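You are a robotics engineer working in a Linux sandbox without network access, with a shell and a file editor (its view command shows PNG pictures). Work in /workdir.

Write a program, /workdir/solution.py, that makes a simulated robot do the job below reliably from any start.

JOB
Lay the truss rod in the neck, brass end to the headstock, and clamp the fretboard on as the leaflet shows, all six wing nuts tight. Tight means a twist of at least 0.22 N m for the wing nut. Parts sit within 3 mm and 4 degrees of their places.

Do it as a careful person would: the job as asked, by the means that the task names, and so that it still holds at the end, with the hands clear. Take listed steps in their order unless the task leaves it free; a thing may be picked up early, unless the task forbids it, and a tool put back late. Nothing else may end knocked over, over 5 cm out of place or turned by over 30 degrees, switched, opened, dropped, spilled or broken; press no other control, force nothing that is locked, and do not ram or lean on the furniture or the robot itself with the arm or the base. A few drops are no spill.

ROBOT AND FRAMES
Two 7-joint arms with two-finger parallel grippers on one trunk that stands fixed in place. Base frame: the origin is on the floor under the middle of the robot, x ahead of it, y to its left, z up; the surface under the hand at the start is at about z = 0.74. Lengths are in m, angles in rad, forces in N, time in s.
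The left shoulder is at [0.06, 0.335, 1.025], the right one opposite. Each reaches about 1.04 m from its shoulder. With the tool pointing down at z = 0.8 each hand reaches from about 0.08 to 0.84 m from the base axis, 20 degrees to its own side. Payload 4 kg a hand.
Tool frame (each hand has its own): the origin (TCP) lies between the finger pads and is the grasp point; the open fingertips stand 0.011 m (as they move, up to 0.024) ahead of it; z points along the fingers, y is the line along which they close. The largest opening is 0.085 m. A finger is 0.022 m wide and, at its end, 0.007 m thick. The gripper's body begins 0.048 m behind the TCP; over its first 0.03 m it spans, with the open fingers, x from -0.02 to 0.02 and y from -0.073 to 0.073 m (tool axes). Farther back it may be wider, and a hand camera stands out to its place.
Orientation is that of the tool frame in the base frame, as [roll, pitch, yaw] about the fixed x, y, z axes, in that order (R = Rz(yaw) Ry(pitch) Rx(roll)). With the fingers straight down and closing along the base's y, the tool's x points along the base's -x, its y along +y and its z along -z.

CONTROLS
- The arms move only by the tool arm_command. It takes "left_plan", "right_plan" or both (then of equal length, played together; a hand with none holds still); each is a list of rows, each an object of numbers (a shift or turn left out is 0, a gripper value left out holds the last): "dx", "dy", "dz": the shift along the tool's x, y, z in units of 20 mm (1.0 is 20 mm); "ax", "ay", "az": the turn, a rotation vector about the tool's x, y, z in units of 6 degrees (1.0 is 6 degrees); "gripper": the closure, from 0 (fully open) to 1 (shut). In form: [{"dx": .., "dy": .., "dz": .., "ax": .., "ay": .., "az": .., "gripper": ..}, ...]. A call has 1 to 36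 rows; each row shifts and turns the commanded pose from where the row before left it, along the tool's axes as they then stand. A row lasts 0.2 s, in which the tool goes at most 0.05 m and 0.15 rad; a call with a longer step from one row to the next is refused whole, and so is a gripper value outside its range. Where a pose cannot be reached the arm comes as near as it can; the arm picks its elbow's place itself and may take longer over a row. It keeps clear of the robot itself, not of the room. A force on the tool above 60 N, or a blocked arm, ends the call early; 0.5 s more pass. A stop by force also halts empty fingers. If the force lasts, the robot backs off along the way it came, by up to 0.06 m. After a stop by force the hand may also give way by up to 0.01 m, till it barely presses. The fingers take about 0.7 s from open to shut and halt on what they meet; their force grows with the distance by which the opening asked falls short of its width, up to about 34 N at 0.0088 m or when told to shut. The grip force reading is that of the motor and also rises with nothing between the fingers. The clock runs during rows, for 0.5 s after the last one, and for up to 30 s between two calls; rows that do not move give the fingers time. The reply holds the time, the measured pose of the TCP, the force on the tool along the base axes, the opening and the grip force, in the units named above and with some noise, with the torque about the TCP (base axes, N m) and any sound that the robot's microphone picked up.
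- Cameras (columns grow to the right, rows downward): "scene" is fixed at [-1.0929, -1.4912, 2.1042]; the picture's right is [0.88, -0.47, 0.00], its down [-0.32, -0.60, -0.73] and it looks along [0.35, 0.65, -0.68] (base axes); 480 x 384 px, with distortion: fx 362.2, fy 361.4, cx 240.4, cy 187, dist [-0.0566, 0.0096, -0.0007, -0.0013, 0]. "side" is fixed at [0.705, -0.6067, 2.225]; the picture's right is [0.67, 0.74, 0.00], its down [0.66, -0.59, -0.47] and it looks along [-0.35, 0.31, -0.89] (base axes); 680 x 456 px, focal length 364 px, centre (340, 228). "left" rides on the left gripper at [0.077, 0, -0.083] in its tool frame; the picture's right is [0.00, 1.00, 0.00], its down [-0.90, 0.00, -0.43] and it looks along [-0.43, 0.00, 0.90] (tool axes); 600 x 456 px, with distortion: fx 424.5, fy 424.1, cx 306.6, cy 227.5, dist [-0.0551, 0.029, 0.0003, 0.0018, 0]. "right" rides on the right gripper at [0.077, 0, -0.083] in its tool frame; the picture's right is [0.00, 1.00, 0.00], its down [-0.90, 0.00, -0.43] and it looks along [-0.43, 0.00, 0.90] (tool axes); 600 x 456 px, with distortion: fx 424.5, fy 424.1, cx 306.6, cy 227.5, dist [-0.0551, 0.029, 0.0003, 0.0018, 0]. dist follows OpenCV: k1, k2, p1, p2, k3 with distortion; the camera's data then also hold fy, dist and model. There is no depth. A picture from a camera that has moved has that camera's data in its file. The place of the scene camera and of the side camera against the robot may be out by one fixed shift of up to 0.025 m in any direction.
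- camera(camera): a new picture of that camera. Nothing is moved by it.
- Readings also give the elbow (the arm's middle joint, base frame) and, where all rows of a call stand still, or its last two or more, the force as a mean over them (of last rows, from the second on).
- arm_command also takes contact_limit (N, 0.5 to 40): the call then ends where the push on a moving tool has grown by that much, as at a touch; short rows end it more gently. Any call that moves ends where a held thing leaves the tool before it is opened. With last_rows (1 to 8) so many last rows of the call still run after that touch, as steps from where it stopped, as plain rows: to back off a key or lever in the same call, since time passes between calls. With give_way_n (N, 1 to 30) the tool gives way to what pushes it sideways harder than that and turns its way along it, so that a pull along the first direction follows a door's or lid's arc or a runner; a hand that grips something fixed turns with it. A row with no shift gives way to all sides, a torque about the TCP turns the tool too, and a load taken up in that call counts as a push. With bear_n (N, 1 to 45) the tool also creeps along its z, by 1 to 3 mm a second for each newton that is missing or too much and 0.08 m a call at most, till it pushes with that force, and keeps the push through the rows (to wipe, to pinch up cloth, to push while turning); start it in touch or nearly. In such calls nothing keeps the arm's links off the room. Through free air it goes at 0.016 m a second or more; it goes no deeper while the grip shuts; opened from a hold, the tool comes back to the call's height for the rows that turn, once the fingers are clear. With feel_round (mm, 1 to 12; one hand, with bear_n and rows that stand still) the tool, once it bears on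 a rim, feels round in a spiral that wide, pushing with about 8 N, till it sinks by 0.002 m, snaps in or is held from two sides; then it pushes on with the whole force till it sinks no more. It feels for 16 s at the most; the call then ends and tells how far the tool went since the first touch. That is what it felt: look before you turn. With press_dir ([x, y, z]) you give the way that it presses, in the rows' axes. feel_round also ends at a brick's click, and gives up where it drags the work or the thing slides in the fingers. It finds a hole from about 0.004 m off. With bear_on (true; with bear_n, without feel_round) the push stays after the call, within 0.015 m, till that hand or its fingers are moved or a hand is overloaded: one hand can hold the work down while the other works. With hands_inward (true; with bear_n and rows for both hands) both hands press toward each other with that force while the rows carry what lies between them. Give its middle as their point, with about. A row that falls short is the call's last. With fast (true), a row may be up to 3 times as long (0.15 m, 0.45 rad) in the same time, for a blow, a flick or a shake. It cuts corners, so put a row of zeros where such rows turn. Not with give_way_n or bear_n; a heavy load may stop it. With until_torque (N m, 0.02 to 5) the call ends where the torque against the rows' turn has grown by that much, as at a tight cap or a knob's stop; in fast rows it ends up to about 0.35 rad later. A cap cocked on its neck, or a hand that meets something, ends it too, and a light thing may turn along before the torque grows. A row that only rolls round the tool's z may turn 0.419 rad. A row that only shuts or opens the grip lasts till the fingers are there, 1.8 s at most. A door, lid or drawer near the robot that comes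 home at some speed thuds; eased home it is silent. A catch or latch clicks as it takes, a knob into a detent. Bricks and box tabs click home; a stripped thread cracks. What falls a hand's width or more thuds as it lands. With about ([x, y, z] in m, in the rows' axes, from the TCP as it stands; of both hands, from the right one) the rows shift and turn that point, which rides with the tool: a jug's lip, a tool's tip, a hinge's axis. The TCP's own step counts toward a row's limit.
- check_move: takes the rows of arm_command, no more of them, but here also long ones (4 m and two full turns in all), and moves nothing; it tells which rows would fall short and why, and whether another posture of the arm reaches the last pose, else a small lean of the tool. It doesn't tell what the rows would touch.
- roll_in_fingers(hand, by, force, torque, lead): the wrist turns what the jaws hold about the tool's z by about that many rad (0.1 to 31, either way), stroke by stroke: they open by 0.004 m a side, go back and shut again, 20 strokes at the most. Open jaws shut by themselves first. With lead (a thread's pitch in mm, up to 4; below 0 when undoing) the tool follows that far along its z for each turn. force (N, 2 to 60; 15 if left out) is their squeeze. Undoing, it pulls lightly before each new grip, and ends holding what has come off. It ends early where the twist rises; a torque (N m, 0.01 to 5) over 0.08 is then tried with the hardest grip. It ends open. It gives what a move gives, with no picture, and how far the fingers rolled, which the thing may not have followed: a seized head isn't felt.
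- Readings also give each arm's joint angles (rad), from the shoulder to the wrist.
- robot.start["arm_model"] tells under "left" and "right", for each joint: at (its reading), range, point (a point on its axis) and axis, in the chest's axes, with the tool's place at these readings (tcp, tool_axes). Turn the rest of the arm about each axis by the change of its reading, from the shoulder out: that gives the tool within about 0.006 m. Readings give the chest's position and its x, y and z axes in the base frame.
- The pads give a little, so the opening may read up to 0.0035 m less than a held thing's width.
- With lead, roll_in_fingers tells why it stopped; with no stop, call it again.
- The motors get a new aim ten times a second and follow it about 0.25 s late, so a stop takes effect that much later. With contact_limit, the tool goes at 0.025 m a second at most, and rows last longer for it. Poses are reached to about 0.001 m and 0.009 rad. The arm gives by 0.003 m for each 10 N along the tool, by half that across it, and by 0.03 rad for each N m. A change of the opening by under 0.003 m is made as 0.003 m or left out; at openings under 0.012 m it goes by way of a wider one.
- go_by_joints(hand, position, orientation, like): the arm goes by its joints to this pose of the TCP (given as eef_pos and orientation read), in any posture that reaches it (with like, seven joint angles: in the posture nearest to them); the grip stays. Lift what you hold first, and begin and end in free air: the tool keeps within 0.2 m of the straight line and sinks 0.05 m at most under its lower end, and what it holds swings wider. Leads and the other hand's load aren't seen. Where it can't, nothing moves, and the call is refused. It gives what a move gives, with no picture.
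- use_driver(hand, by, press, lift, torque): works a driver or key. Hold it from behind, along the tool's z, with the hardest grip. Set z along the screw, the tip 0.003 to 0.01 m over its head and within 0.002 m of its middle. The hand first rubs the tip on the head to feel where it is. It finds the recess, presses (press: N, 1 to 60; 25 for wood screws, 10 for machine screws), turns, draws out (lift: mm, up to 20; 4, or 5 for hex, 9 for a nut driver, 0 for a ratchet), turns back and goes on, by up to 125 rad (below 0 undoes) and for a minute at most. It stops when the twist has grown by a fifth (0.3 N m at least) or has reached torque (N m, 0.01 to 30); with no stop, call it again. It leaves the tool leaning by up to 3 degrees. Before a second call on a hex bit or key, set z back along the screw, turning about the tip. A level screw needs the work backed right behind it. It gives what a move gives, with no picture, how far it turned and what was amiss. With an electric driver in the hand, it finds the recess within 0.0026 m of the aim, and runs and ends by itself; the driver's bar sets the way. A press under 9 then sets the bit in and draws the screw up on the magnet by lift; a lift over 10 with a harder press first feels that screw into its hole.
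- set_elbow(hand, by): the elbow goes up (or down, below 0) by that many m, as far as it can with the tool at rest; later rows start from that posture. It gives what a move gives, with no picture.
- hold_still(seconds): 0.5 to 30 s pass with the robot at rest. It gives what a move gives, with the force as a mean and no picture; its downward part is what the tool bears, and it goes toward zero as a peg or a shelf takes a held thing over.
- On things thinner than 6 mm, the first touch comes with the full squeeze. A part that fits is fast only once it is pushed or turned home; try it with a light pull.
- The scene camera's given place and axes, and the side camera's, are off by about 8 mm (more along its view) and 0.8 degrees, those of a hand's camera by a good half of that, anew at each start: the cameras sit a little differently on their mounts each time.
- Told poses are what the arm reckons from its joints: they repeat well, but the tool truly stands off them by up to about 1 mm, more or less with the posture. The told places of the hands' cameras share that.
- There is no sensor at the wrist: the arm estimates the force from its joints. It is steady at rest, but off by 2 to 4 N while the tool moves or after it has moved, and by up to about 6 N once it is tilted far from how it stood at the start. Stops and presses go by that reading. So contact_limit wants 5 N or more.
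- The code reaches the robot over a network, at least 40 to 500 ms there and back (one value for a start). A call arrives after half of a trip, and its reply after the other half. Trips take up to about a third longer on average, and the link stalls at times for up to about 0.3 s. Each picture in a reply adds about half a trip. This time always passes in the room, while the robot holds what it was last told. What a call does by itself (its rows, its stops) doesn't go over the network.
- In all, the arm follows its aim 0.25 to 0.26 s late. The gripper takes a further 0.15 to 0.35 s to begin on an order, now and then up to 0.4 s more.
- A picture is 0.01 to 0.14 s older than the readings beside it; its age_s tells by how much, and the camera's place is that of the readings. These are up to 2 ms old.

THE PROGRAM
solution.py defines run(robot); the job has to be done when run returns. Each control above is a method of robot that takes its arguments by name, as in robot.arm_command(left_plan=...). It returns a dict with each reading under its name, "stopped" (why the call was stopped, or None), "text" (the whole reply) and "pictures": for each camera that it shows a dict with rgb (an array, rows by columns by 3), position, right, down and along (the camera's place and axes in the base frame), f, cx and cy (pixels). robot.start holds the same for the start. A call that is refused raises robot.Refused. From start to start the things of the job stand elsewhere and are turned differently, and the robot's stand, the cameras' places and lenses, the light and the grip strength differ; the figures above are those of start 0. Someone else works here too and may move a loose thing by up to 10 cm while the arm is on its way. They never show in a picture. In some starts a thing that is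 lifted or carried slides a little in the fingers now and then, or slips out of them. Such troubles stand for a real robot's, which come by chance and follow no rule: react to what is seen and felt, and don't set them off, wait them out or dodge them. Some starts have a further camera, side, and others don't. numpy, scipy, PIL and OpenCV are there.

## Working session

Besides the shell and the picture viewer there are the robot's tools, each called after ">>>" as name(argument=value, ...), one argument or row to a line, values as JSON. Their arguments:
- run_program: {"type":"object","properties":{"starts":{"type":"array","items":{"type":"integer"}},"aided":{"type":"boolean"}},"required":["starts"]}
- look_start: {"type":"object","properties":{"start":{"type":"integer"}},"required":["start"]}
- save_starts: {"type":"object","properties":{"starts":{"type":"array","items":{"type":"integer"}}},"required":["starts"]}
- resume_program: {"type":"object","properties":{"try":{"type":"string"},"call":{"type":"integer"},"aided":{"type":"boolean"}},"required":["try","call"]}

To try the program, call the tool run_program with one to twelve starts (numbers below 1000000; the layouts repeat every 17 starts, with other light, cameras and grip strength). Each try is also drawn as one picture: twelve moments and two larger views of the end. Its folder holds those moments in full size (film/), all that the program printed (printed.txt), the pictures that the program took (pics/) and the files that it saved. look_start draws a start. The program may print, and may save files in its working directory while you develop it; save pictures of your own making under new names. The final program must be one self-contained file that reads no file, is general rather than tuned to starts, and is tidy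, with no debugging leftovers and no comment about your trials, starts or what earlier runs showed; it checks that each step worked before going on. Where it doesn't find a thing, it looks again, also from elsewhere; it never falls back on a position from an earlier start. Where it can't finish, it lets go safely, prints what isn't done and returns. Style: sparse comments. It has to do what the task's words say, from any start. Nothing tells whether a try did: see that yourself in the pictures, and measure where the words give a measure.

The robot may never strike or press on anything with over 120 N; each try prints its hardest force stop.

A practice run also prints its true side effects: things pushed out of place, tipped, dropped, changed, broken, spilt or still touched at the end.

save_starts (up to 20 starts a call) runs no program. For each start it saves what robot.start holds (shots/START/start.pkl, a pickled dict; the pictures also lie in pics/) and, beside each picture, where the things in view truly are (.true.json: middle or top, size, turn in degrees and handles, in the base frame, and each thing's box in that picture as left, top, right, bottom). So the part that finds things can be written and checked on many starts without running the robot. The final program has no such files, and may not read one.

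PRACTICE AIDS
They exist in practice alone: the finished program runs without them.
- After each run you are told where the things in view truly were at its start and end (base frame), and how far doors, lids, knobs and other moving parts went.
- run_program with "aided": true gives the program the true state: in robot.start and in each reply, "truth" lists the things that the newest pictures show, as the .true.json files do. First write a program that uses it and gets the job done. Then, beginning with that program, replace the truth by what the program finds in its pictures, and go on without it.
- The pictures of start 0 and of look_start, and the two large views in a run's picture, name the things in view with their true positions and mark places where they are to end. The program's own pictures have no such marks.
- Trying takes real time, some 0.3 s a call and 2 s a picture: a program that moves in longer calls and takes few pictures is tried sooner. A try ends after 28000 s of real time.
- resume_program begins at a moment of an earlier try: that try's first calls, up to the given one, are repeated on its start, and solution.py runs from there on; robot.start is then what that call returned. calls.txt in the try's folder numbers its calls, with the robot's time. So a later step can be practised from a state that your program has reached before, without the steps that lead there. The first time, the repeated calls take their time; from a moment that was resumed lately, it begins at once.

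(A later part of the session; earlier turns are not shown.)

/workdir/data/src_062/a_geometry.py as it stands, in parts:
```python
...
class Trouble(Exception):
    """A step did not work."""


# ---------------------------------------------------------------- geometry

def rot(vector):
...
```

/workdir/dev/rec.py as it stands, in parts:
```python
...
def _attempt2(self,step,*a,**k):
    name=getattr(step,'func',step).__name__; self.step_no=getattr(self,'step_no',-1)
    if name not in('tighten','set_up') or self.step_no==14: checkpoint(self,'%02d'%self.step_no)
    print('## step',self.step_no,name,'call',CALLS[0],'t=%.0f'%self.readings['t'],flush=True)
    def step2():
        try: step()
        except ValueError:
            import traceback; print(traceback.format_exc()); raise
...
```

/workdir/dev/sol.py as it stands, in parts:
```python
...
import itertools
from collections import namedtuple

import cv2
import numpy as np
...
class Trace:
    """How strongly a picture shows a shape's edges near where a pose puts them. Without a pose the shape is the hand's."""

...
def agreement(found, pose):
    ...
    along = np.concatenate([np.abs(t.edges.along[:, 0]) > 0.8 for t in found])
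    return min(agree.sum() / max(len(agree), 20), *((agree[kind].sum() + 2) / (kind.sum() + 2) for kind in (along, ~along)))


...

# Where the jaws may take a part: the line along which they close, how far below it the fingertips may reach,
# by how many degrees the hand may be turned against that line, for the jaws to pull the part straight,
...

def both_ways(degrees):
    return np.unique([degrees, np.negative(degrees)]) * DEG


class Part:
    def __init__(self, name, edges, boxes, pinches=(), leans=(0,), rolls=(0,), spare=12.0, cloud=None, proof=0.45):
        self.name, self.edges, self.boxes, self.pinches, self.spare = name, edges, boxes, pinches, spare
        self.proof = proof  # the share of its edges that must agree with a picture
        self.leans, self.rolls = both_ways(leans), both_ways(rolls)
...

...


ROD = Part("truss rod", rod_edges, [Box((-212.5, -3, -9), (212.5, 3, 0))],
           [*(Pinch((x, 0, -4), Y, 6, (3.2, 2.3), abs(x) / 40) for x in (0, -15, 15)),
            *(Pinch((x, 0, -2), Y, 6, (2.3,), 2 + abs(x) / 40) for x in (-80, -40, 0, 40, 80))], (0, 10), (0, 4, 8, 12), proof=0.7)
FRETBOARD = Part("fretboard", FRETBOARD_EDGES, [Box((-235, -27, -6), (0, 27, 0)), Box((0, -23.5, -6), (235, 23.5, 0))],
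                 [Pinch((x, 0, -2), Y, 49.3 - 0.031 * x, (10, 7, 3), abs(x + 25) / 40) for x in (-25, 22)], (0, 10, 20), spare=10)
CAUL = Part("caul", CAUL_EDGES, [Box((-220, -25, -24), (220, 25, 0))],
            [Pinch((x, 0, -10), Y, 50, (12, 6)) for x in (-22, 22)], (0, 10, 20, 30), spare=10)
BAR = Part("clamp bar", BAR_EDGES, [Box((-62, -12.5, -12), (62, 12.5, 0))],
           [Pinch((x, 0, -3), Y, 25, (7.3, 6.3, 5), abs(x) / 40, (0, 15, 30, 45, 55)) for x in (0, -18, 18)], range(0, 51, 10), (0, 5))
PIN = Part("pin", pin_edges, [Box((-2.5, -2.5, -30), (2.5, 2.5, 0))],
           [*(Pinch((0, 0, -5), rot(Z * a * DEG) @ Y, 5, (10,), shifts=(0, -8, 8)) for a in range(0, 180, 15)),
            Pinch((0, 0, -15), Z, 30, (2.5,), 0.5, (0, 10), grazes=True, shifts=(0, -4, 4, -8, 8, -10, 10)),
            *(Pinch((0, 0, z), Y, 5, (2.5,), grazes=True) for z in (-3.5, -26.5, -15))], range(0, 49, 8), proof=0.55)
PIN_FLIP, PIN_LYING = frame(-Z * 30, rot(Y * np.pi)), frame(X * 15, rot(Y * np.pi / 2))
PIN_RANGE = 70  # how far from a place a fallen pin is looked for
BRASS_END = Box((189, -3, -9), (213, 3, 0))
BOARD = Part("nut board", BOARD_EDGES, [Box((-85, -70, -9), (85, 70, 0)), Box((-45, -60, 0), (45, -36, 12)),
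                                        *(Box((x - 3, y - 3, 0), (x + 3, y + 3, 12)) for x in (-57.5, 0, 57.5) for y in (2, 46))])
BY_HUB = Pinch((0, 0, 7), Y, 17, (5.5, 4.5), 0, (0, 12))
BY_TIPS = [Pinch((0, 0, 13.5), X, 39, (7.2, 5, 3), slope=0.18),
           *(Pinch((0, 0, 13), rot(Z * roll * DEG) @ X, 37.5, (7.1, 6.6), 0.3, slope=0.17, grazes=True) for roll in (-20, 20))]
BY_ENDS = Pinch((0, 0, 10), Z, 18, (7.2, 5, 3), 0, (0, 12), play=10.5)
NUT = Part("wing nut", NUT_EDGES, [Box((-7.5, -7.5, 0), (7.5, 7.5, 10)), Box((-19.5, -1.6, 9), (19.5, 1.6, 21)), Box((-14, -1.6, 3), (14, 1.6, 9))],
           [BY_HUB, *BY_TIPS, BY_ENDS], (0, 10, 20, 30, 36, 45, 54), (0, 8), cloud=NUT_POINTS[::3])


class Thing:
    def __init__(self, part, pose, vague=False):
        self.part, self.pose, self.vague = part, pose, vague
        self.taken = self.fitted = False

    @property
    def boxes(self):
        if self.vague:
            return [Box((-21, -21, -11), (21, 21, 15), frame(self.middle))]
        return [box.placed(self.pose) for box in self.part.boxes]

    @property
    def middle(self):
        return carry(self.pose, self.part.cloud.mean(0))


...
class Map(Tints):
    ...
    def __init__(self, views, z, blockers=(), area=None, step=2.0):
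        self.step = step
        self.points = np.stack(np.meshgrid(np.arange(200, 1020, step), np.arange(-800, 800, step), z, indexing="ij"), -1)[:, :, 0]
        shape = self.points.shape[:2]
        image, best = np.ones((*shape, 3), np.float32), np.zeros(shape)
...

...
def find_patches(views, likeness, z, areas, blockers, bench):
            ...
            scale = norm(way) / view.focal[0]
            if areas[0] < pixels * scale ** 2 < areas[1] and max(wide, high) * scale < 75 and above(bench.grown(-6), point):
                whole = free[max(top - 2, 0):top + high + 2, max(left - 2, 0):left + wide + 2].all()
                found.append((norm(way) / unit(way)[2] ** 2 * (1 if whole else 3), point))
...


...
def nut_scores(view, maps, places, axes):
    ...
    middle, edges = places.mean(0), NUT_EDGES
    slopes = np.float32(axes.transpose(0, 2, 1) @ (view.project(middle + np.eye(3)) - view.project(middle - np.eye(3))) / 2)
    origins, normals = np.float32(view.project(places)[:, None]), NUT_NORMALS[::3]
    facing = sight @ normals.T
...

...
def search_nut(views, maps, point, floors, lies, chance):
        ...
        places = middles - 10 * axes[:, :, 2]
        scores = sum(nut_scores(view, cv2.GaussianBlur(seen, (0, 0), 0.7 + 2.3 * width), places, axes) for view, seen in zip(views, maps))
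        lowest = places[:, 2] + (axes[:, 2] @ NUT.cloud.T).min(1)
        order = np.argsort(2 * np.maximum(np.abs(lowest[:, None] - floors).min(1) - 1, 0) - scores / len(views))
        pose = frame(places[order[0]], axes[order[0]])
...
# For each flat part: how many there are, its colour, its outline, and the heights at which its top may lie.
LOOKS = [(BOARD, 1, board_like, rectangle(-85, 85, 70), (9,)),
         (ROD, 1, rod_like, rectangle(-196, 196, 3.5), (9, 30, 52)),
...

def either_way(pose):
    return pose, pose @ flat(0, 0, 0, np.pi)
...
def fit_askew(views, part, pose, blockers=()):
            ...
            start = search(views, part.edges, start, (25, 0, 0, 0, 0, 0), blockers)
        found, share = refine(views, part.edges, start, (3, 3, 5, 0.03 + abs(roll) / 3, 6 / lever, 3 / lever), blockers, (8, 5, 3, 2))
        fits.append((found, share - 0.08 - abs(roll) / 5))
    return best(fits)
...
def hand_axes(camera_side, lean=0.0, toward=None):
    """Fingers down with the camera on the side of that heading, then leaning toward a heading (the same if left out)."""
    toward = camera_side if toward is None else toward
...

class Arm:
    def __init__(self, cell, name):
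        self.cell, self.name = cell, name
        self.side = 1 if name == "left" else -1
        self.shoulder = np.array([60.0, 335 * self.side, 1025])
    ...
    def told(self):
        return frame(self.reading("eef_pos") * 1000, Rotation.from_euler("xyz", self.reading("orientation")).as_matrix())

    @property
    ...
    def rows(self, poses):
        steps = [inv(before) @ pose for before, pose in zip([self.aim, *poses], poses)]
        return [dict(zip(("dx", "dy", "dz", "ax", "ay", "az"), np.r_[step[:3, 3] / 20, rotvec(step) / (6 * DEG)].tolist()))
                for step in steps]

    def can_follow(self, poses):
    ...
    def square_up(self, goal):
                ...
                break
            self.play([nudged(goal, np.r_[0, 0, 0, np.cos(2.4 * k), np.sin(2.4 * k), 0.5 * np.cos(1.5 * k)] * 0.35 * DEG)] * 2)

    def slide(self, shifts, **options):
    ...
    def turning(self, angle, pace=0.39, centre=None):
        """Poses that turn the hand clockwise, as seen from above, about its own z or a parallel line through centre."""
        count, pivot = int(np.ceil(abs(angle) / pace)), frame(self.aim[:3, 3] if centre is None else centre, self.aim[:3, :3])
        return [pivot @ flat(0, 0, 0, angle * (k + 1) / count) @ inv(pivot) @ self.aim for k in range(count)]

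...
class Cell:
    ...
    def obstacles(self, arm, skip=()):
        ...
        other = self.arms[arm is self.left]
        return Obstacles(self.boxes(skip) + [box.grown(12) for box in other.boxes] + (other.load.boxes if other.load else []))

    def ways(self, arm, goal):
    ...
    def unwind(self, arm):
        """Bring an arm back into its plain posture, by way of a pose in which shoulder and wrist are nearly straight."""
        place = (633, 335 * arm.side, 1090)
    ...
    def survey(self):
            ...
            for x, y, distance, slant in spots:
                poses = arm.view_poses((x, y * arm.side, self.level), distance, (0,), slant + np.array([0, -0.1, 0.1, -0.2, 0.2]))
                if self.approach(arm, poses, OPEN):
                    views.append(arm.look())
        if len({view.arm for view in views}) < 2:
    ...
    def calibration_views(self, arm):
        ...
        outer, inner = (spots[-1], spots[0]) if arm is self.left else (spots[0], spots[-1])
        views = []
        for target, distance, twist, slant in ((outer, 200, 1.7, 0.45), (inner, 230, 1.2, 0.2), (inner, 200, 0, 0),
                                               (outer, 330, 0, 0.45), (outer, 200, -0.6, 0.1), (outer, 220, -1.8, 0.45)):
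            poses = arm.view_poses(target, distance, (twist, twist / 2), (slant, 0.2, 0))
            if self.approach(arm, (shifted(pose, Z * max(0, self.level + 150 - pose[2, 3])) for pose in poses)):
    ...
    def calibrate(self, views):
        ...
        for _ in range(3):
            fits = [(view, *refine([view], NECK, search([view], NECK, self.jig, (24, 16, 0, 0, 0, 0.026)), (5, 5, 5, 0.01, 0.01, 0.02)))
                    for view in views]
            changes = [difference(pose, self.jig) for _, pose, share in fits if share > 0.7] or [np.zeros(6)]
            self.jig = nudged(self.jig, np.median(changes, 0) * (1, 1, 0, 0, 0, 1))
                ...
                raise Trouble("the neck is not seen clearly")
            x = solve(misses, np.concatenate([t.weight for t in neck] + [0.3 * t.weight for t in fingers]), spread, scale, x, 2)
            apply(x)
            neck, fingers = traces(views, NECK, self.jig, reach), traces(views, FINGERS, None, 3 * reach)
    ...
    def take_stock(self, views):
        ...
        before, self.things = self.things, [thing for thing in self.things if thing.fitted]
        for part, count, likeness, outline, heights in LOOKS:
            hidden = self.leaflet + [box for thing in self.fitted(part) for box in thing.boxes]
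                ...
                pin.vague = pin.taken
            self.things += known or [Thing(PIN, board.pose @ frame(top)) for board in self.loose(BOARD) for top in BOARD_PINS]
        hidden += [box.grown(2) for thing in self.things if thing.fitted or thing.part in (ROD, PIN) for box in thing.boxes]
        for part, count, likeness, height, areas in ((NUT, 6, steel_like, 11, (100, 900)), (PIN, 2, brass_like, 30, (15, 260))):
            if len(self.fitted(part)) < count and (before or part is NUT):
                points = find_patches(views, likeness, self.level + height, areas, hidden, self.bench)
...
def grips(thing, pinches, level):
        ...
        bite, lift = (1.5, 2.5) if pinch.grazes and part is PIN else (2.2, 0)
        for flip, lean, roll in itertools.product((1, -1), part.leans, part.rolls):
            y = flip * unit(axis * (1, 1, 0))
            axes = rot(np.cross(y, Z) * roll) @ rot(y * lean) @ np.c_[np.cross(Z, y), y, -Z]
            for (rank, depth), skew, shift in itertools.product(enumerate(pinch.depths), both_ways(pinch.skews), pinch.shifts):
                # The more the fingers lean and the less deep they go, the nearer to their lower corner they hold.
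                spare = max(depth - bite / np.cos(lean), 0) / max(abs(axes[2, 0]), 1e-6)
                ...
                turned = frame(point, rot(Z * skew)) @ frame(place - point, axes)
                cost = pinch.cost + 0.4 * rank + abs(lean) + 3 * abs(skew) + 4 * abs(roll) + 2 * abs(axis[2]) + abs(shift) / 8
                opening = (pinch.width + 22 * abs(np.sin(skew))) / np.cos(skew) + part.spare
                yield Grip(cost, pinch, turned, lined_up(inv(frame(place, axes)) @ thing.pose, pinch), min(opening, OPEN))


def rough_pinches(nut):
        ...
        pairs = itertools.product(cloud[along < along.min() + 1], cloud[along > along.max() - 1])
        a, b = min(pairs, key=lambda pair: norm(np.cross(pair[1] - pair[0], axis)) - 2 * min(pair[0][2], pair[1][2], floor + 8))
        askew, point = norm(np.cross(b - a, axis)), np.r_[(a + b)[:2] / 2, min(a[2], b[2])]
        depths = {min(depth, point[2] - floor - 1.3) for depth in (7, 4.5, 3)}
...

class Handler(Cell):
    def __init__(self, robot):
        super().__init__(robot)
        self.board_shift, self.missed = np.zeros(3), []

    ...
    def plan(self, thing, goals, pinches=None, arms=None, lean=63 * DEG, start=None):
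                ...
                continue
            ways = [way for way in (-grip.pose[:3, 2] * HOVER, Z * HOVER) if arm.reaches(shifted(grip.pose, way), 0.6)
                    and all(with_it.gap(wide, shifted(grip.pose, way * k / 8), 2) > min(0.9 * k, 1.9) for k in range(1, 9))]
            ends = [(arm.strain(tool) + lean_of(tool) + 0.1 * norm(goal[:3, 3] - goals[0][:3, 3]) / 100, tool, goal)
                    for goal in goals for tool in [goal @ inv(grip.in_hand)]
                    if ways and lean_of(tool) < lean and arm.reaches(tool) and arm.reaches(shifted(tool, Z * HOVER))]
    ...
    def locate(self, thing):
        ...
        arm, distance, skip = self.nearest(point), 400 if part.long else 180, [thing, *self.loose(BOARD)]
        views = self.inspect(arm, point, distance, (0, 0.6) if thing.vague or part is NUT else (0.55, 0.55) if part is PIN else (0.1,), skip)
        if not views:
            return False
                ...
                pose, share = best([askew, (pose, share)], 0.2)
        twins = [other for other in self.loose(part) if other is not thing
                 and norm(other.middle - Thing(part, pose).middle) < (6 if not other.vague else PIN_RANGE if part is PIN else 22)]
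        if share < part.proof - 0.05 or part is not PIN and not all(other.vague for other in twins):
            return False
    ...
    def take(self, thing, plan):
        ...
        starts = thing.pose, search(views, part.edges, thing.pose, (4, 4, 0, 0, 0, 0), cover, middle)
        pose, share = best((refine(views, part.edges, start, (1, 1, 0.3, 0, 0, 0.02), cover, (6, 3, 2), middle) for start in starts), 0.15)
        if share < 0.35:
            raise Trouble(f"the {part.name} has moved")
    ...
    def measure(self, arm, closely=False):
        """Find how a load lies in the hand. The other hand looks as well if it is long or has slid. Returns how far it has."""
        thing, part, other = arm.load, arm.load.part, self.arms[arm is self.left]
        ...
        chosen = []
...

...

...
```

```bash
cd /workdir && cp dev/sol.py data/sol_before_tidy.py && python3 - <<'E'
import sys; sys.path.insert(0,'dev')
from ed import *
sub('src/b_views.py',
'''    """How strongly a picture shows a shape's edges near where a pose puts them. Without a pose the shape is the hand's."""''',
'''    """How strongly a picture shows a shape's edges near where a pose puts them. A pose of None is the hand's."""''',
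'''    return min(agree.sum() / max(len(agree), 20), *((agree[kind].sum() + 2) / (kind.sum() + 2) for kind in (along, ~along)))''',
'''    kinds = [(agree[kind].sum() + 2) / (kind.sum() + 2) for kind in (along, ~along)]
    return min(agree.sum() / max(len(agree), 20), *kinds)''')

cut('src/c_parts.py','# Where the jaws may take','def both_ways','''
class Pinch(NamedTuple):
    """Where the jaws may take a part."""
    point: tuple
    axis: np.ndarray       # the line along which they close
    width: float
    depths: tuple          # how far below that line the fingertips may reach
    cost: float = 0
    skews: tuple = (0,)    # degrees by which the hand may be turned against it; the jaws pull the part straight
    slope: float = 0.6     # how steep the line may be
    grazes: bool = False   # whether the fingertips have to graze the bench
    play: float = 5        # by how much less than the width the jaws may stand open on the part
    shifts: tuple = (0,)   # how far the fingers may be set off sideways


''')
cut('src/c_parts.py','ROD = Part(','class Thing','''ROD = Part("truss rod", rod_edges, [Box((-212.5, -3, -9), (212.5, 3, 0))],
           [*(Pinch((x, 0, -4), Y, 6, (3.2, 2.3), abs(x) / 40) for x in (0, -15, 15)),
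            *(Pinch((x, 0, -2), Y, 6, (2.3,), 2 + abs(x) / 40) for x in (-80, -40, 0, 40, 80))],
           leans=(0, 10), rolls=(0, 4, 8, 12), proof=0.7)
BRASS_END = Box((189, -3, -9), (213, 3, 0))

FRETBOARD = Part("fretboard", FRETBOARD_EDGES,
                 [Box((-235, -27, -6), (0, 27, 0)), Box((0, -23.5, -6), (235, 23.5, 0))],
                 [Pinch((x, 0, -2), Y, 49.3 - 0.031 * x, (10, 7, 3), abs(x + 25) / 40) for x in (-25, 22)],
                 leans=(0, 10, 20), spare=10)

CAUL = Part("caul", CAUL_EDGES, [Box((-220, -25, -24), (220, 25, 0))],
            [Pinch((x, 0, -10), Y, 50, (12, 6)) for x in (-22, 22)], leans=(0, 10, 20, 30), spare=10)

BAR = Part("clamp bar", BAR_EDGES, [Box((-62, -12.5, -12), (62, 12.5, 0))],
           [Pinch((x, 0, -3), Y, 25, (7.3, 6.3, 5), abs(x) / 40, (0, 15, 30, 45, 55)) for x in (0, -18, 18)],
           leans=range(0, 51, 10), rolls=(0, 5))

PIN = Part("pin", pin_edges, [Box((-2.5, -2.5, -30), (2.5, 2.5, 0))],
           [*(Pinch((0, 0, -5), rot(Z * a * DEG) @ Y, 5, (10,), shifts=(0, -8, 8)) for a in range(0, 180, 15)),
            Pinch((0, 0, -15), Z, 30, (2.5,), 0.5, (0, 10), grazes=True, shifts=(0, -4, 4, -8, 8, -10, 10)),
            *(Pinch((0, 0, z), Y, 5, (2.5,), grazes=True) for z in (-3.5, -26.5, -15))],
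           leans=range(0, 49, 8), proof=0.55)
PIN_FLIP, PIN_LYING = frame(-Z * 30, rot(Y * np.pi)), frame(X * 15, rot(Y * np.pi / 2))
PIN_RANGE = 70  # how far from a place a fallen pin is looked for

BOARD = Part("nut board", BOARD_EDGES,
             [Box((-85, -70, -9), (85, 70, 0)), Box((-45, -60, 0), (45, -36, 12)),
              *(Box((x - 3, y - 3, 0), (x + 3, y + 3, 12)) for x in (-57.5, 0, 57.5) for y in (2, 46))])

BY_HUB = Pinch((0, 0, 7), Y, 17, (5.5, 4.5), 0, (0, 12))
BY_TIPS = [Pinch((0, 0, 13.5), X, 39, (7.2, 5, 3), slope=0.18),
           *(Pinch((0, 0, 13), rot(Z * roll * DEG) @ X, 37.5, (7.1, 6.6), 0.3, slope=0.17, grazes=True)
             for roll in (-20, 20))]
BY_ENDS = Pinch((0, 0, 10), Z, 18, (7.2, 5, 3), 0, (0, 12), play=10.5)
NUT = Part("wing nut", NUT_EDGES,
           [Box((-7.5, -7.5, 0), (7.5, 7.5, 10)), Box((-19.5, -1.6, 9), (19.5, 1.6, 21)),
            Box((-14, -1.6, 3), (14, 1.6, 9))],
           [BY_HUB, *BY_TIPS, BY_ENDS], leans=(0, 10, 20, 30, 36, 45, 54), rolls=(0, 8), cloud=NUT_POINTS[::3])


''')
sub('src/c_parts.py','''class Thing:
''','''class Thing:
    """A part on the bench. It is vague while only its rough place is known, and fitted once it is built in."""

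''','''class Part:
''','''class Part:
    """A kind of thing: how it looks, the room it takes up and how it may be held."""

''')
sub('src/a_geometry.py','from collections import namedtuple\n','from collections import namedtuple\nfrom typing import NamedTuple\n')

sub('src/d_find.py',
'''        self.points = np.stack(np.meshgrid(np.arange(200, 1020, step), np.arange(-800, 800, step), z, indexing="ij"), -1)[:, :, 0]
''','''        grid = np.meshgrid(np.arange(200, 1020, step), np.arange(-800, 800, step), z, indexing="ij")
        self.points = np.stack(grid, -1)[:, :, 0]
''',
'''            if areas[0] < pixels * scale ** 2 < areas[1] and max(wide, high) * scale < 75 and above(bench.grown(-6), point):
''','''            sized = areas[0] < pixels * scale ** 2 < areas[1] and max(wide, high) * scale < 75
            if sized and above(bench.grown(-6), point):
''',
'''    slopes = np.float32(axes.transpose(0, 2, 1) @ (view.project(middle + np.eye(3)) - view.project(middle - np.eye(3))) / 2)
''','''    per_mm = (view.project(middle + np.eye(3)) - view.project(middle - np.eye(3))) / 2
    slopes = np.float32(axes.transpose(0, 2, 1) @ per_mm)
''',
'''        scores = sum(nut_scores(view, cv2.GaussianBlur(seen, (0, 0), 0.7 + 2.3 * width), places, axes) for view, seen in zip(views, maps))
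''','''        scores = sum(nut_scores(view, cv2.GaussianBlur(seen, (0, 0), 0.7 + 2.3 * width), places, axes)
                     for view, seen in zip(views, maps))
''',
'''        found, share = refine(views, part.edges, start, (3, 3, 5, 0.03 + abs(roll) / 3, 6 / lever, 3 / lever), blockers, (8, 5, 3, 2))
''','''        spread = 3, 3, 5, 0.03 + abs(roll) / 3, 6 / lever, 3 / lever
        found, share = refine(views, part.edges, start, spread, blockers, (8, 5, 3, 2))
''')

sub('src/e_arm.py',
'''    """Fingers down with the camera on the side of that heading, then leaning toward a heading (the same if left out)."""''',
'''    """Fingers down with the camera on the side of that heading, then leaning toward that or another heading."""''',
'''        return frame(self.reading("eef_pos") * 1000, Rotation.from_euler("xyz", self.reading("orientation")).as_matrix())
''','''        axes = Rotation.from_euler("xyz", self.reading("orientation")).as_matrix()
        return frame(self.reading("eef_pos") * 1000, axes)
''',
'''        return [dict(zip(("dx", "dy", "dz", "ax", "ay", "az"), np.r_[step[:3, 3] / 20, rotvec(step) / (6 * DEG)].tolist()))
                for step in steps]
''','''        names = "dx", "dy", "dz", "ax", "ay", "az"
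        return [dict(zip(names, np.r_[step[:3, 3] / 20, rotvec(step) / (6 * DEG)].tolist())) for step in steps]
''',
'''            self.play([nudged(goal, np.r_[0, 0, 0, np.cos(2.4 * k), np.sin(2.4 * k), 0.5 * np.cos(1.5 * k)] * 0.35 * DEG)] * 2)
''','''            turn = np.array([np.cos(2.4 * k), np.sin(2.4 * k), 0.5 * np.cos(1.5 * k)]) * 0.35 * DEG
            self.play([nudged(goal, np.r_[0, 0, 0, turn])] * 2)
''',
'''        count, pivot = int(np.ceil(abs(angle) / pace)), frame(self.aim[:3, 3] if centre is None else centre, self.aim[:3, :3])
''','''        count = int(np.ceil(abs(angle) / pace))
        pivot = self.aim if centre is None else frame(centre, self.aim[:3, :3])
''',
'''class Arm:
''','''class Arm:
    """One arm with its hand and camera. Told poses are the robot's own reckoning, all others are calibrated."""

''')

sub('src/f_cell.py',
'''        return Obstacles(self.boxes(skip) + [box.grown(12) for box in other.boxes] + (other.load.boxes if other.load else []))
''','''        held = other.load.boxes if other.load else []
        return Obstacles(self.boxes(skip) + [box.grown(12) for box in other.boxes] + held)
''',
'''        """Bring an arm back into its plain posture, by way of a pose in which shoulder and wrist are nearly straight."""''',
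'''        """Bring an arm back into its plain posture, by way of a pose with shoulder and wrist nearly straight."""''',
'''                poses = arm.view_poses((x, y * arm.side, self.level), distance, (0,), slant + np.array([0, -0.1, 0.1, -0.2, 0.2]))
                if self.approach(arm, poses, OPEN):
''','''                slants = slant + np.array([0, -0.1, 0.1, -0.2, 0.2])
                if self.approach(arm, arm.view_poses((x, y * arm.side, self.level), distance, (0,), slants), OPEN):
''',
'''        views = []
        for target, distance, twist, slant in ((outer, 200, 1.7, 0.45), (inner, 230, 1.2, 0.2), (inner, 200, 0, 0),
                                               (outer, 330, 0, 0.45), (outer, 200, -0.6, 0.1), (outer, 220, -1.8, 0.45)):
''','''        looks = [(outer, 200, 1.7, 0.45), (inner, 230, 1.2, 0.2), (inner, 200, 0, 0),
                 (outer, 330, 0, 0.45), (outer, 200, -0.6, 0.1), (outer, 220, -1.8, 0.45)]
        views = []
        for target, distance, twist, slant in looks:
''',
'''            fits = [(view, *refine([view], NECK, search([view], NECK, self.jig, (24, 16, 0, 0, 0, 0.026)), (5, 5, 5, 0.01, 0.01, 0.02)))
                    for view in views]
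''','''            starts = [search([view], NECK, self.jig, (24, 16, 0, 0, 0, 0.026)) for view in views]
            fits = [(view, *refine([view], NECK, start, (5, 5, 5, 0.01, 0.01, 0.02)))
                    for view, start in zip(views, starts)]
''',
'''            x = solve(misses, np.concatenate([t.weight for t in neck] + [0.3 * t.weight for t in fingers]), spread, scale, x, 2)
''','''            weights = np.concatenate([t.weight for t in neck] + [0.3 * t.weight for t in fingers])
            x = solve(misses, weights, spread, scale, x, 2)
''',
'''            self.things += known or [Thing(PIN, board.pose @ frame(top)) for board in self.loose(BOARD) for top in BOARD_PINS]
        hidden += [box.grown(2) for thing in self.things if thing.fitted or thing.part in (ROD, PIN) for box in thing.boxes]
        for part, count, likeness, height, areas in ((NUT, 6, steel_like, 11, (100, 900)), (PIN, 2, brass_like, 30, (15, 260))):
''','''            in_holder = [Thing(PIN, board.pose @ frame(top)) for board in self.loose(BOARD) for top in BOARD_PINS]
            self.things += known or in_holder
        accounted = [thing for thing in self.things if thing.fitted or thing.part in (ROD, PIN)]
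        hidden += [box.grown(2) for thing in accounted for box in thing.boxes]
        for part, count, likeness, height, areas in SMALL_LOOKS:
''',
'in LOOKS:','in FLAT_LOOKS:')
cut('src/d_find.py','LOOKS = [','def either_way','''FLAT_LOOKS = [(BOARD, 1, board_like, rectangle(-85, 85, 70), (9,)),
              (ROD, 1, rod_like, rectangle(-196, 196, 3.5), (9, 30, 52)),
              (FRETBOARD, 1, fretboard_like, TAPER, (23, 6, 40, 60)),
              (CAUL, 1, caul_like, rectangle(-220, 220, 25), (24, 50, 82)),
              (BAR, 3, bar_like, rectangle(-62, 62, 12.5), (12, 36, 60, 95))]
# For each small part: how many there are, its colour, its height, and the area that it covers in a picture.
SMALL_LOOKS = [(NUT, 6, steel_like, 11, (100, 900)), (PIN, 2, brass_like, 30, (15, 260))]


''')

sub('src/g_handle.py',
'''        for flip, lean, roll in itertools.product((1, -1), part.leans, part.rolls):
''','''        holds = list(itertools.product(enumerate(pinch.depths), both_ways(pinch.skews), pinch.shifts))
        for flip, lean, roll in itertools.product((1, -1), part.leans, part.rolls):
''',
'''            for (rank, depth), skew, shift in itertools.product(enumerate(pinch.depths), both_ways(pinch.skews), pinch.shifts):
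''','''            for (rank, depth), skew, shift in holds:
''',
'''                cost = pinch.cost + 0.4 * rank + abs(lean) + 3 * abs(skew) + 4 * abs(roll) + 2 * abs(axis[2]) + abs(shift) / 8
''','''                cost = pinch.cost + np.abs([rank, lean, skew, roll, axis[2], shift]) @ (0.4, 1, 3, 4, 2, 0.125)
''',
'''                yield Grip(cost, pinch, turned, lined_up(inv(frame(place, axes)) @ thing.pose, pinch), min(opening, OPEN))
''','''                in_hand = lined_up(inv(frame(place, axes)) @ thing.pose, pinch)
                yield Grip(cost, pinch, turned, in_hand, min(opening, OPEN))
''',
'''        a, b = min(pairs, key=lambda pair: norm(np.cross(pair[1] - pair[0], axis)) - 2 * min(pair[0][2], pair[1][2], floor + 8))
''','''        a, b = min(pairs, key=lambda p: norm(np.cross(p[1] - p[0], axis)) - 2 * min(p[0][2], p[1][2], floor + 8))
''',
'''            ways = [way for way in (-grip.pose[:3, 2] * HOVER, Z * HOVER) if arm.reaches(shifted(grip.pose, way), 0.6)
                    and all(with_it.gap(wide, shifted(grip.pose, way * k / 8), 2) > min(0.9 * k, 1.9) for k in range(1, 9))]
''','''            ways = [way for way in (-grip.pose[:3, 2] * HOVER, Z * HOVER) if arm.reaches(shifted(grip.pose, way), 0.6)
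                    and all(with_it.gap(wide, shifted(grip.pose, way * k / 8), 2) > min(0.9 * k, 1.9)
                            for k in range(1, 9))]
''',
'''        views = self.inspect(arm, point, distance, (0, 0.6) if thing.vague or part is NUT else (0.55, 0.55) if part is PIN else (0.1,), skip)
''','''        slants = (0, 0.6) if thing.vague or part is NUT else (0.55, 0.55) if part is PIN else (0.1,)
        views = self.inspect(arm, point, distance, slants, skip)
''',
'''        twins = [other for other in self.loose(part) if other is not thing
                 and norm(other.middle - Thing(part, pose).middle) < (6 if not other.vague else PIN_RANGE if part is PIN else 22)]
''','''        middle, doubt = Thing(part, pose).middle, PIN_RANGE if part is PIN else 22
        twins = [other for other in self.loose(part)
                 if other is not thing and norm(other.middle - middle) < (doubt if other.vague else 6)]
''',
'''        pose, share = best((refine(views, part.edges, start, (1, 1, 0.3, 0, 0, 0.02), cover, (6, 3, 2), middle) for start in starts), 0.15)
''','''        fits = [refine(views, part.edges, start, (1, 1, 0.3, 0, 0, 0.02), cover, (6, 3, 2), middle) for start in starts]
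        pose, share = best(fits, 0.15)
''',
'''        """Find how a load lies in the hand. The other hand looks as well if it is long or has slid. Returns how far it has."""''',
'''        """Returns how far a load has slid in the hand. The other hand looks as well if it has, or if it is long."""''',
'''        spots = np.array([(self.jig[0, 3] - x, y, self.level) for x in range(120, 221, 20) for y in range(-300, 301, 25)])
''','''        spots = np.array([(self.jig[0, 3] - x, y, self.level)
                          for x in range(120, 221, 20) for y in range(-300, 301, 25)])
''',
'''        return [other for other in self.things if other is thing or thing.part is BOARD and above(thing.boxes[0], other.middle)]
''','''        return [other for other in self.things
                if other is thing or thing.part is BOARD and above(thing.boxes[0], other.middle)]
''',
'''                    and all(around.gap(hand, pose, 2) > 1.2 for pose in [*arm.line(start, end, 8), shifted(end, Z * 20)])):
''','''                    and all(around.gap(hand, pose, 2) > 1.2 for pose in arm.line(start, end, 8))
                    and around.gap(hand, shifted(end, Z * 20), 2) > 1.2):
''',
'''            if with_it.gap(hand, shifted(start, Z * 5)) > 3 and all(arm.reaches(pose) and around.gap(hand, pose) > 2 for pose in poses):
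''','''            if (with_it.gap(hand, shifted(start, Z * 5)) > 3
                    and all(arm.reaches(pose) and around.gap(hand, pose) > 2 for pose in poses)):
''',
'''        near = self.neighbours(thing, 25)
        if any(self.set_aside(other, other is not thing) for other in [thing, *near] if other is thing or other.part in (NUT, BAR)):
            return True
''','''        small = [other for other in self.neighbours(thing, 25) if other.part in (NUT, BAR)]
        if any(self.set_aside(other, other is not thing) for other in [thing, *small]):
            return True
''',
'''        return any(self.drag(other, thing) for other in self.neighbours(thing, 18) if other.part in (BOARD, CAUL)) or self.push_clear(thing)
''','''        large = [other for other in self.neighbours(thing, 18) if other.part in (BOARD, CAUL)]
        return any(self.drag(other, thing) for other in large) or self.push_clear(thing)
''',
'''            on_top = [other for other in self.neighbours(thing, 2) if other.middle[2] > thing.middle[2] + 8 and thing.part is not PIN]
''','''            on_top = [other for other in self.neighbours(thing, 2)
                      if other.middle[2] > thing.middle[2] + 8 and thing.part is not PIN]
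''',
'''            if not (any(self.set_aside(other, True) for other in on_top if other.part is not BOARD) or self.make_room(thing)):
''','''            uncovered = any(self.set_aside(other, True) for other in on_top if other.part is not BOARD)
            if not (uncovered or self.make_room(thing)):
''',
'''class Handler(Cell):
''','''class Handler(Cell):
    """Takes things, carries them and sets them down."""

''')

sub('src/h_job.py',
'''        self.take(nut, self.prepare(nut, lambda: tilt_of(nut.pose) < 0.1 and self.plan(nut, goals, [BY_HUB], [arm], DEG)))
''','''        plan = self.prepare(nut, lambda: tilt_of(nut.pose) < 0.1 and self.plan(nut, goals, [BY_HUB], [arm], DEG))
        self.take(nut, plan)
''',
'''            goals = [goal @ end for goal in places(hole + Z * PIN_TOP, range(0, 360, 15)) for end in (np.eye(4), PIN_FLIP)]
''','''            upright = places(hole + Z * PIN_TOP, range(0, 360, 15))
            goals = [goal @ end for goal in upright for end in (np.eye(4), PIN_FLIP)]
''')
E
python3 dev/build.py; grep -nE '.{121,}' src/*.py; python3 -m pyflakes dev/sol.py 2>&1 | head; python3 -c "
import sys; sys.path.insert(0,'dev'); import sol; print(sol.BY_HUB)"; wc -l dev/sol.py
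```

```text
python3.13: No module named pyflakes
Pinch(point=(0, 0, 7), axis=array([0., 1., 0.]), width=17, depths=(5.5, 4.5), cost=0, skews=(0, 12), slope=0.6, grazes=False, play=5, shifts=(0,))
2134 dev/sol.py
```

```bash
cd /workdir && python3 - <<'E'
import ast,re,collections
src=open('dev/sol.py').read(); t=ast.parse(src)
names=collections.Counter(re.findall(r'[A-Za-z_]\w*',src))
for n in ast.walk(t):
    if isinstance(n,(ast.FunctionDef,ast.ClassDef)) and names[n.name]<2: print('unused def',n.name)
    if isinstance(n,ast.FunctionDef):
        used={m.id for m in ast.walk(n) if isinstance(m,ast.Name) and isinstance(m.ctx,ast.Load)}
        st={m.id for m in ast.walk(n) if isinstance(m,ast.Name) and isinstance(m.ctx,ast.Store)}|{a.arg for a in n.args.args}
        u=st-used-{'_','self'}
        if u: print('unused local',n.name,u)
for n in t.body:
    if isinstance(n,ast.Assign):
        for m in ast.walk(n):
            if isinstance(m,ast.Name) and isinstance(m.ctx,ast.Store) and names[m.id]<2: print('unused global',m.id)
at=collections.Counter(n.attr for n in ast.walk(t) if isinstance(n,ast.Attribute) and isinstance(n.ctx,ast.Load))
for a in {n.attr for n in ast.walk(t) if isinstance(n,ast.Attribute) and isinstance(n.ctx,ast.Store)}:
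    if not at[a]: print('unused attr',a)
E
grep -n "^ *#\|  # " dev/sol.py; grep -n "^def \|^class " dev/t36.py; sed -n 1,30p dev/t36.py
```

```text
22:# ---------------------------------------------------------------- geometry
180:# ---------------------------------------------------------------- pictures and edge fitting
184:# Colour changes across an edge, in a picture that is balanced so that the bench is (1, 1, 1).
266:# Points on edges: the face's normal, the normal of the face beyond the edge, the colour change
267:# from the one to the other, and whether the edge counts only where it is an outline.
448:# ---------------------------------------------------------------- the parts
449:# A part's frame lies in the middle of its top face, with x along it (toward the headstock) and z up.
514:# The wing nut's frame lies in the middle of its underside, with x along the wings.
550:    axis: np.ndarray       # the line along which they close
552:    depths: tuple          # how far below that line the fingertips may reach
554:    skews: tuple = (0,)    # degrees by which the hand may be turned against it; the jaws pull the part straight
555:    slope: float = 0.6     # how steep the line may be
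556:    grazes: bool = False   # whether the fingertips have to graze the bench
557:    play: float = 5        # by how much less than the width the jaws may stand open on the part
558:    shifts: tuple = (0,)   # how far the fingers may be set off sideways
570:        self.proof = proof  # the share of its edges that must agree with a picture
603:PIN_RANGE = 70  # how far from a place a fallen pin is looked for
638:# ---------------------------------------------------------------- finding things
821:# The ways in which a nut rests, as roll and tilt in degrees.
912:# For each flat part: how many there are, its colour, its outline, and the heights at which its top may lie.
918:# For each small part: how many there are, its colour, its height, and the area that it covers in a picture.
965:# ---------------------------------------------------------------- the arms
1062:        # Where the upper arm stands upright, the shoulder may swing round.
1194:# ---------------------------------------------------------------- the work cell
1196:# Spots that the left hand's camera looks at to cover its half of the bench: x, y, distance and slant.
1452:# ---------------------------------------------------------------- taking and setting down
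1480:                # The more the fingers lean and the less deep they go, the nearer to their lower corner they hold.
1683:        # A long part that rests on one pin tips in the fingers with hardly any force.
1729:        # One that stands on its wings is set down aslant, so that it comes to lie.
1871:# ---------------------------------------------------------------- the job
1873:# A nut counts as tight at this twist (N m; the reading is rough), or where its wings pry the jaws this far open.
1932:            # From this far the whole picture may be off by a few mm.
1939:        seen = share > (0.7 if part in (FRETBOARD, CAUL) else 0.4)  # what lies under these has much the same outline
4:def state(run,call):
14:def names(c,thing):
19:def why(c,thing,pinches):
34:def nut_at(c,vs,xy):
from kin import *
from collections import Counter
import os
def state(run,call):
    run=glob.glob('runs/'+run+'*')[0]
    cks=[f for f in sorted(glob.glob(run+'/ck_*.pkl')) if pickle.load(open(f,'rb'))['calls']<=call]
    c=kin(cks[-1]); fs=[f for f in sorted(glob.glob(run+'/v*.pkl')) if int(f[-8:-4])<=call]
    vs=[load(f,c)[1][0] for f in fs[-2:]]; d=pickle.load(open(fs[-1],'rb'))
    P={p.name:p for p in sol.__dict__.values() if isinstance(p,Part)}
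    c.things=[]
    for n,p,f in d['things']:
        t=Thing(P[n],p,n=='wing nut' and not f and np.allclose(p[:3,:3],np.eye(3))); t.fitted=f; c.things.append(t)
    return c,vs
def names(c,thing):
    n=['bench','wall']+['leaflet']*len(c.leaflet)+['jig']*10+['rest']*3
    for t in c.things:
        if t is not thing: n+=[t.part.name.split()[-1]]*len(t.boxes)
    return n+['self']*len(thing.boxes)
def why(c,thing,pinches):
    others=c.boxes([thing]); around,with_it=Obstacles(others),Obstacles(others+thing.boxes); R=Counter(); N=names(c,thing)
    for g in grips(thing,pinches or thing.part.pinches,c.level):
        for arm in c.arms:
            w='%.0f '%g.pinch.width
            if not arm.reaches(g.pose): R[w+'reach']+=1; continue
            wide,shut=hand_clouds(round(g.opening)),hand_clouds(round(g.pinch.width))
            if around.gap(shut,g.pose,1)<.9 or with_it.gap(wide,g.pose,1)<.9:
                k={N[i]+str(j) for i,b in enumerate(others+thing.boxes) for j in range(len(wide)) if min(Obstacles([b]).gap(wide[j:j+1],g.pose,1),Obstacles([b]).gap(shut[j:j+1],g.pose,1) if i<len(others) else 1)<.9}
                R[w+'hit '+','.join(sorted(k))]+=1; continue
            ways=[w for w in (-g.pose[:3,2]*HOVER,Z*HOVER) if arm.reaches(shifted(g.pose,w),.6)]
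            if not ways: R[w+'hover reach']+=1; continue
```

```bash
cd /workdir && python3 - <<'E'
import sys; sys.path.insert(0,'dev')
from ed import *
sub('src/a_geometry.py','''    """A step did not work."""
''','''    """A step did not work."""


SETBACKS = Trouble, ValueError, IndexError, cv2.error  # the others come of pictures with nothing in them to fit
''')
sub('src/h_job.py','except (Trouble, ValueError) as trouble','except SETBACKS as trouble',
'''            with contextlib.suppress(Trouble):
                self.unload(arm)
            with contextlib.suppress(Trouble):''','''            with contextlib.suppress(*SETBACKS):
                self.unload(arm)
            with contextlib.suppress(*SETBACKS):''')
sub('dev/rec.py','except ValueError:','except (ValueError,IndexError,cv2.error):',
"if name not in('tighten','set_up') or","if name not in('tighten','set_up','check_clamp') or")
open('dev/rec.py','a').write('''
wrap_method(Job,'fit_on_stud',lambda s,b,r,v,n:print('   [%d] on stud: share %.2f z %.1f'%(CALLS[0],r[1],r[0][2,3]-s.jig[2,3]-BAR_TOP)))
''')
E
python3 dev/build.py rec.py go.py && cp -r src data/src_064 && df -h /workdir | tail -1
```

```text
/dev/vda        252G   14G   68G  17% /
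```

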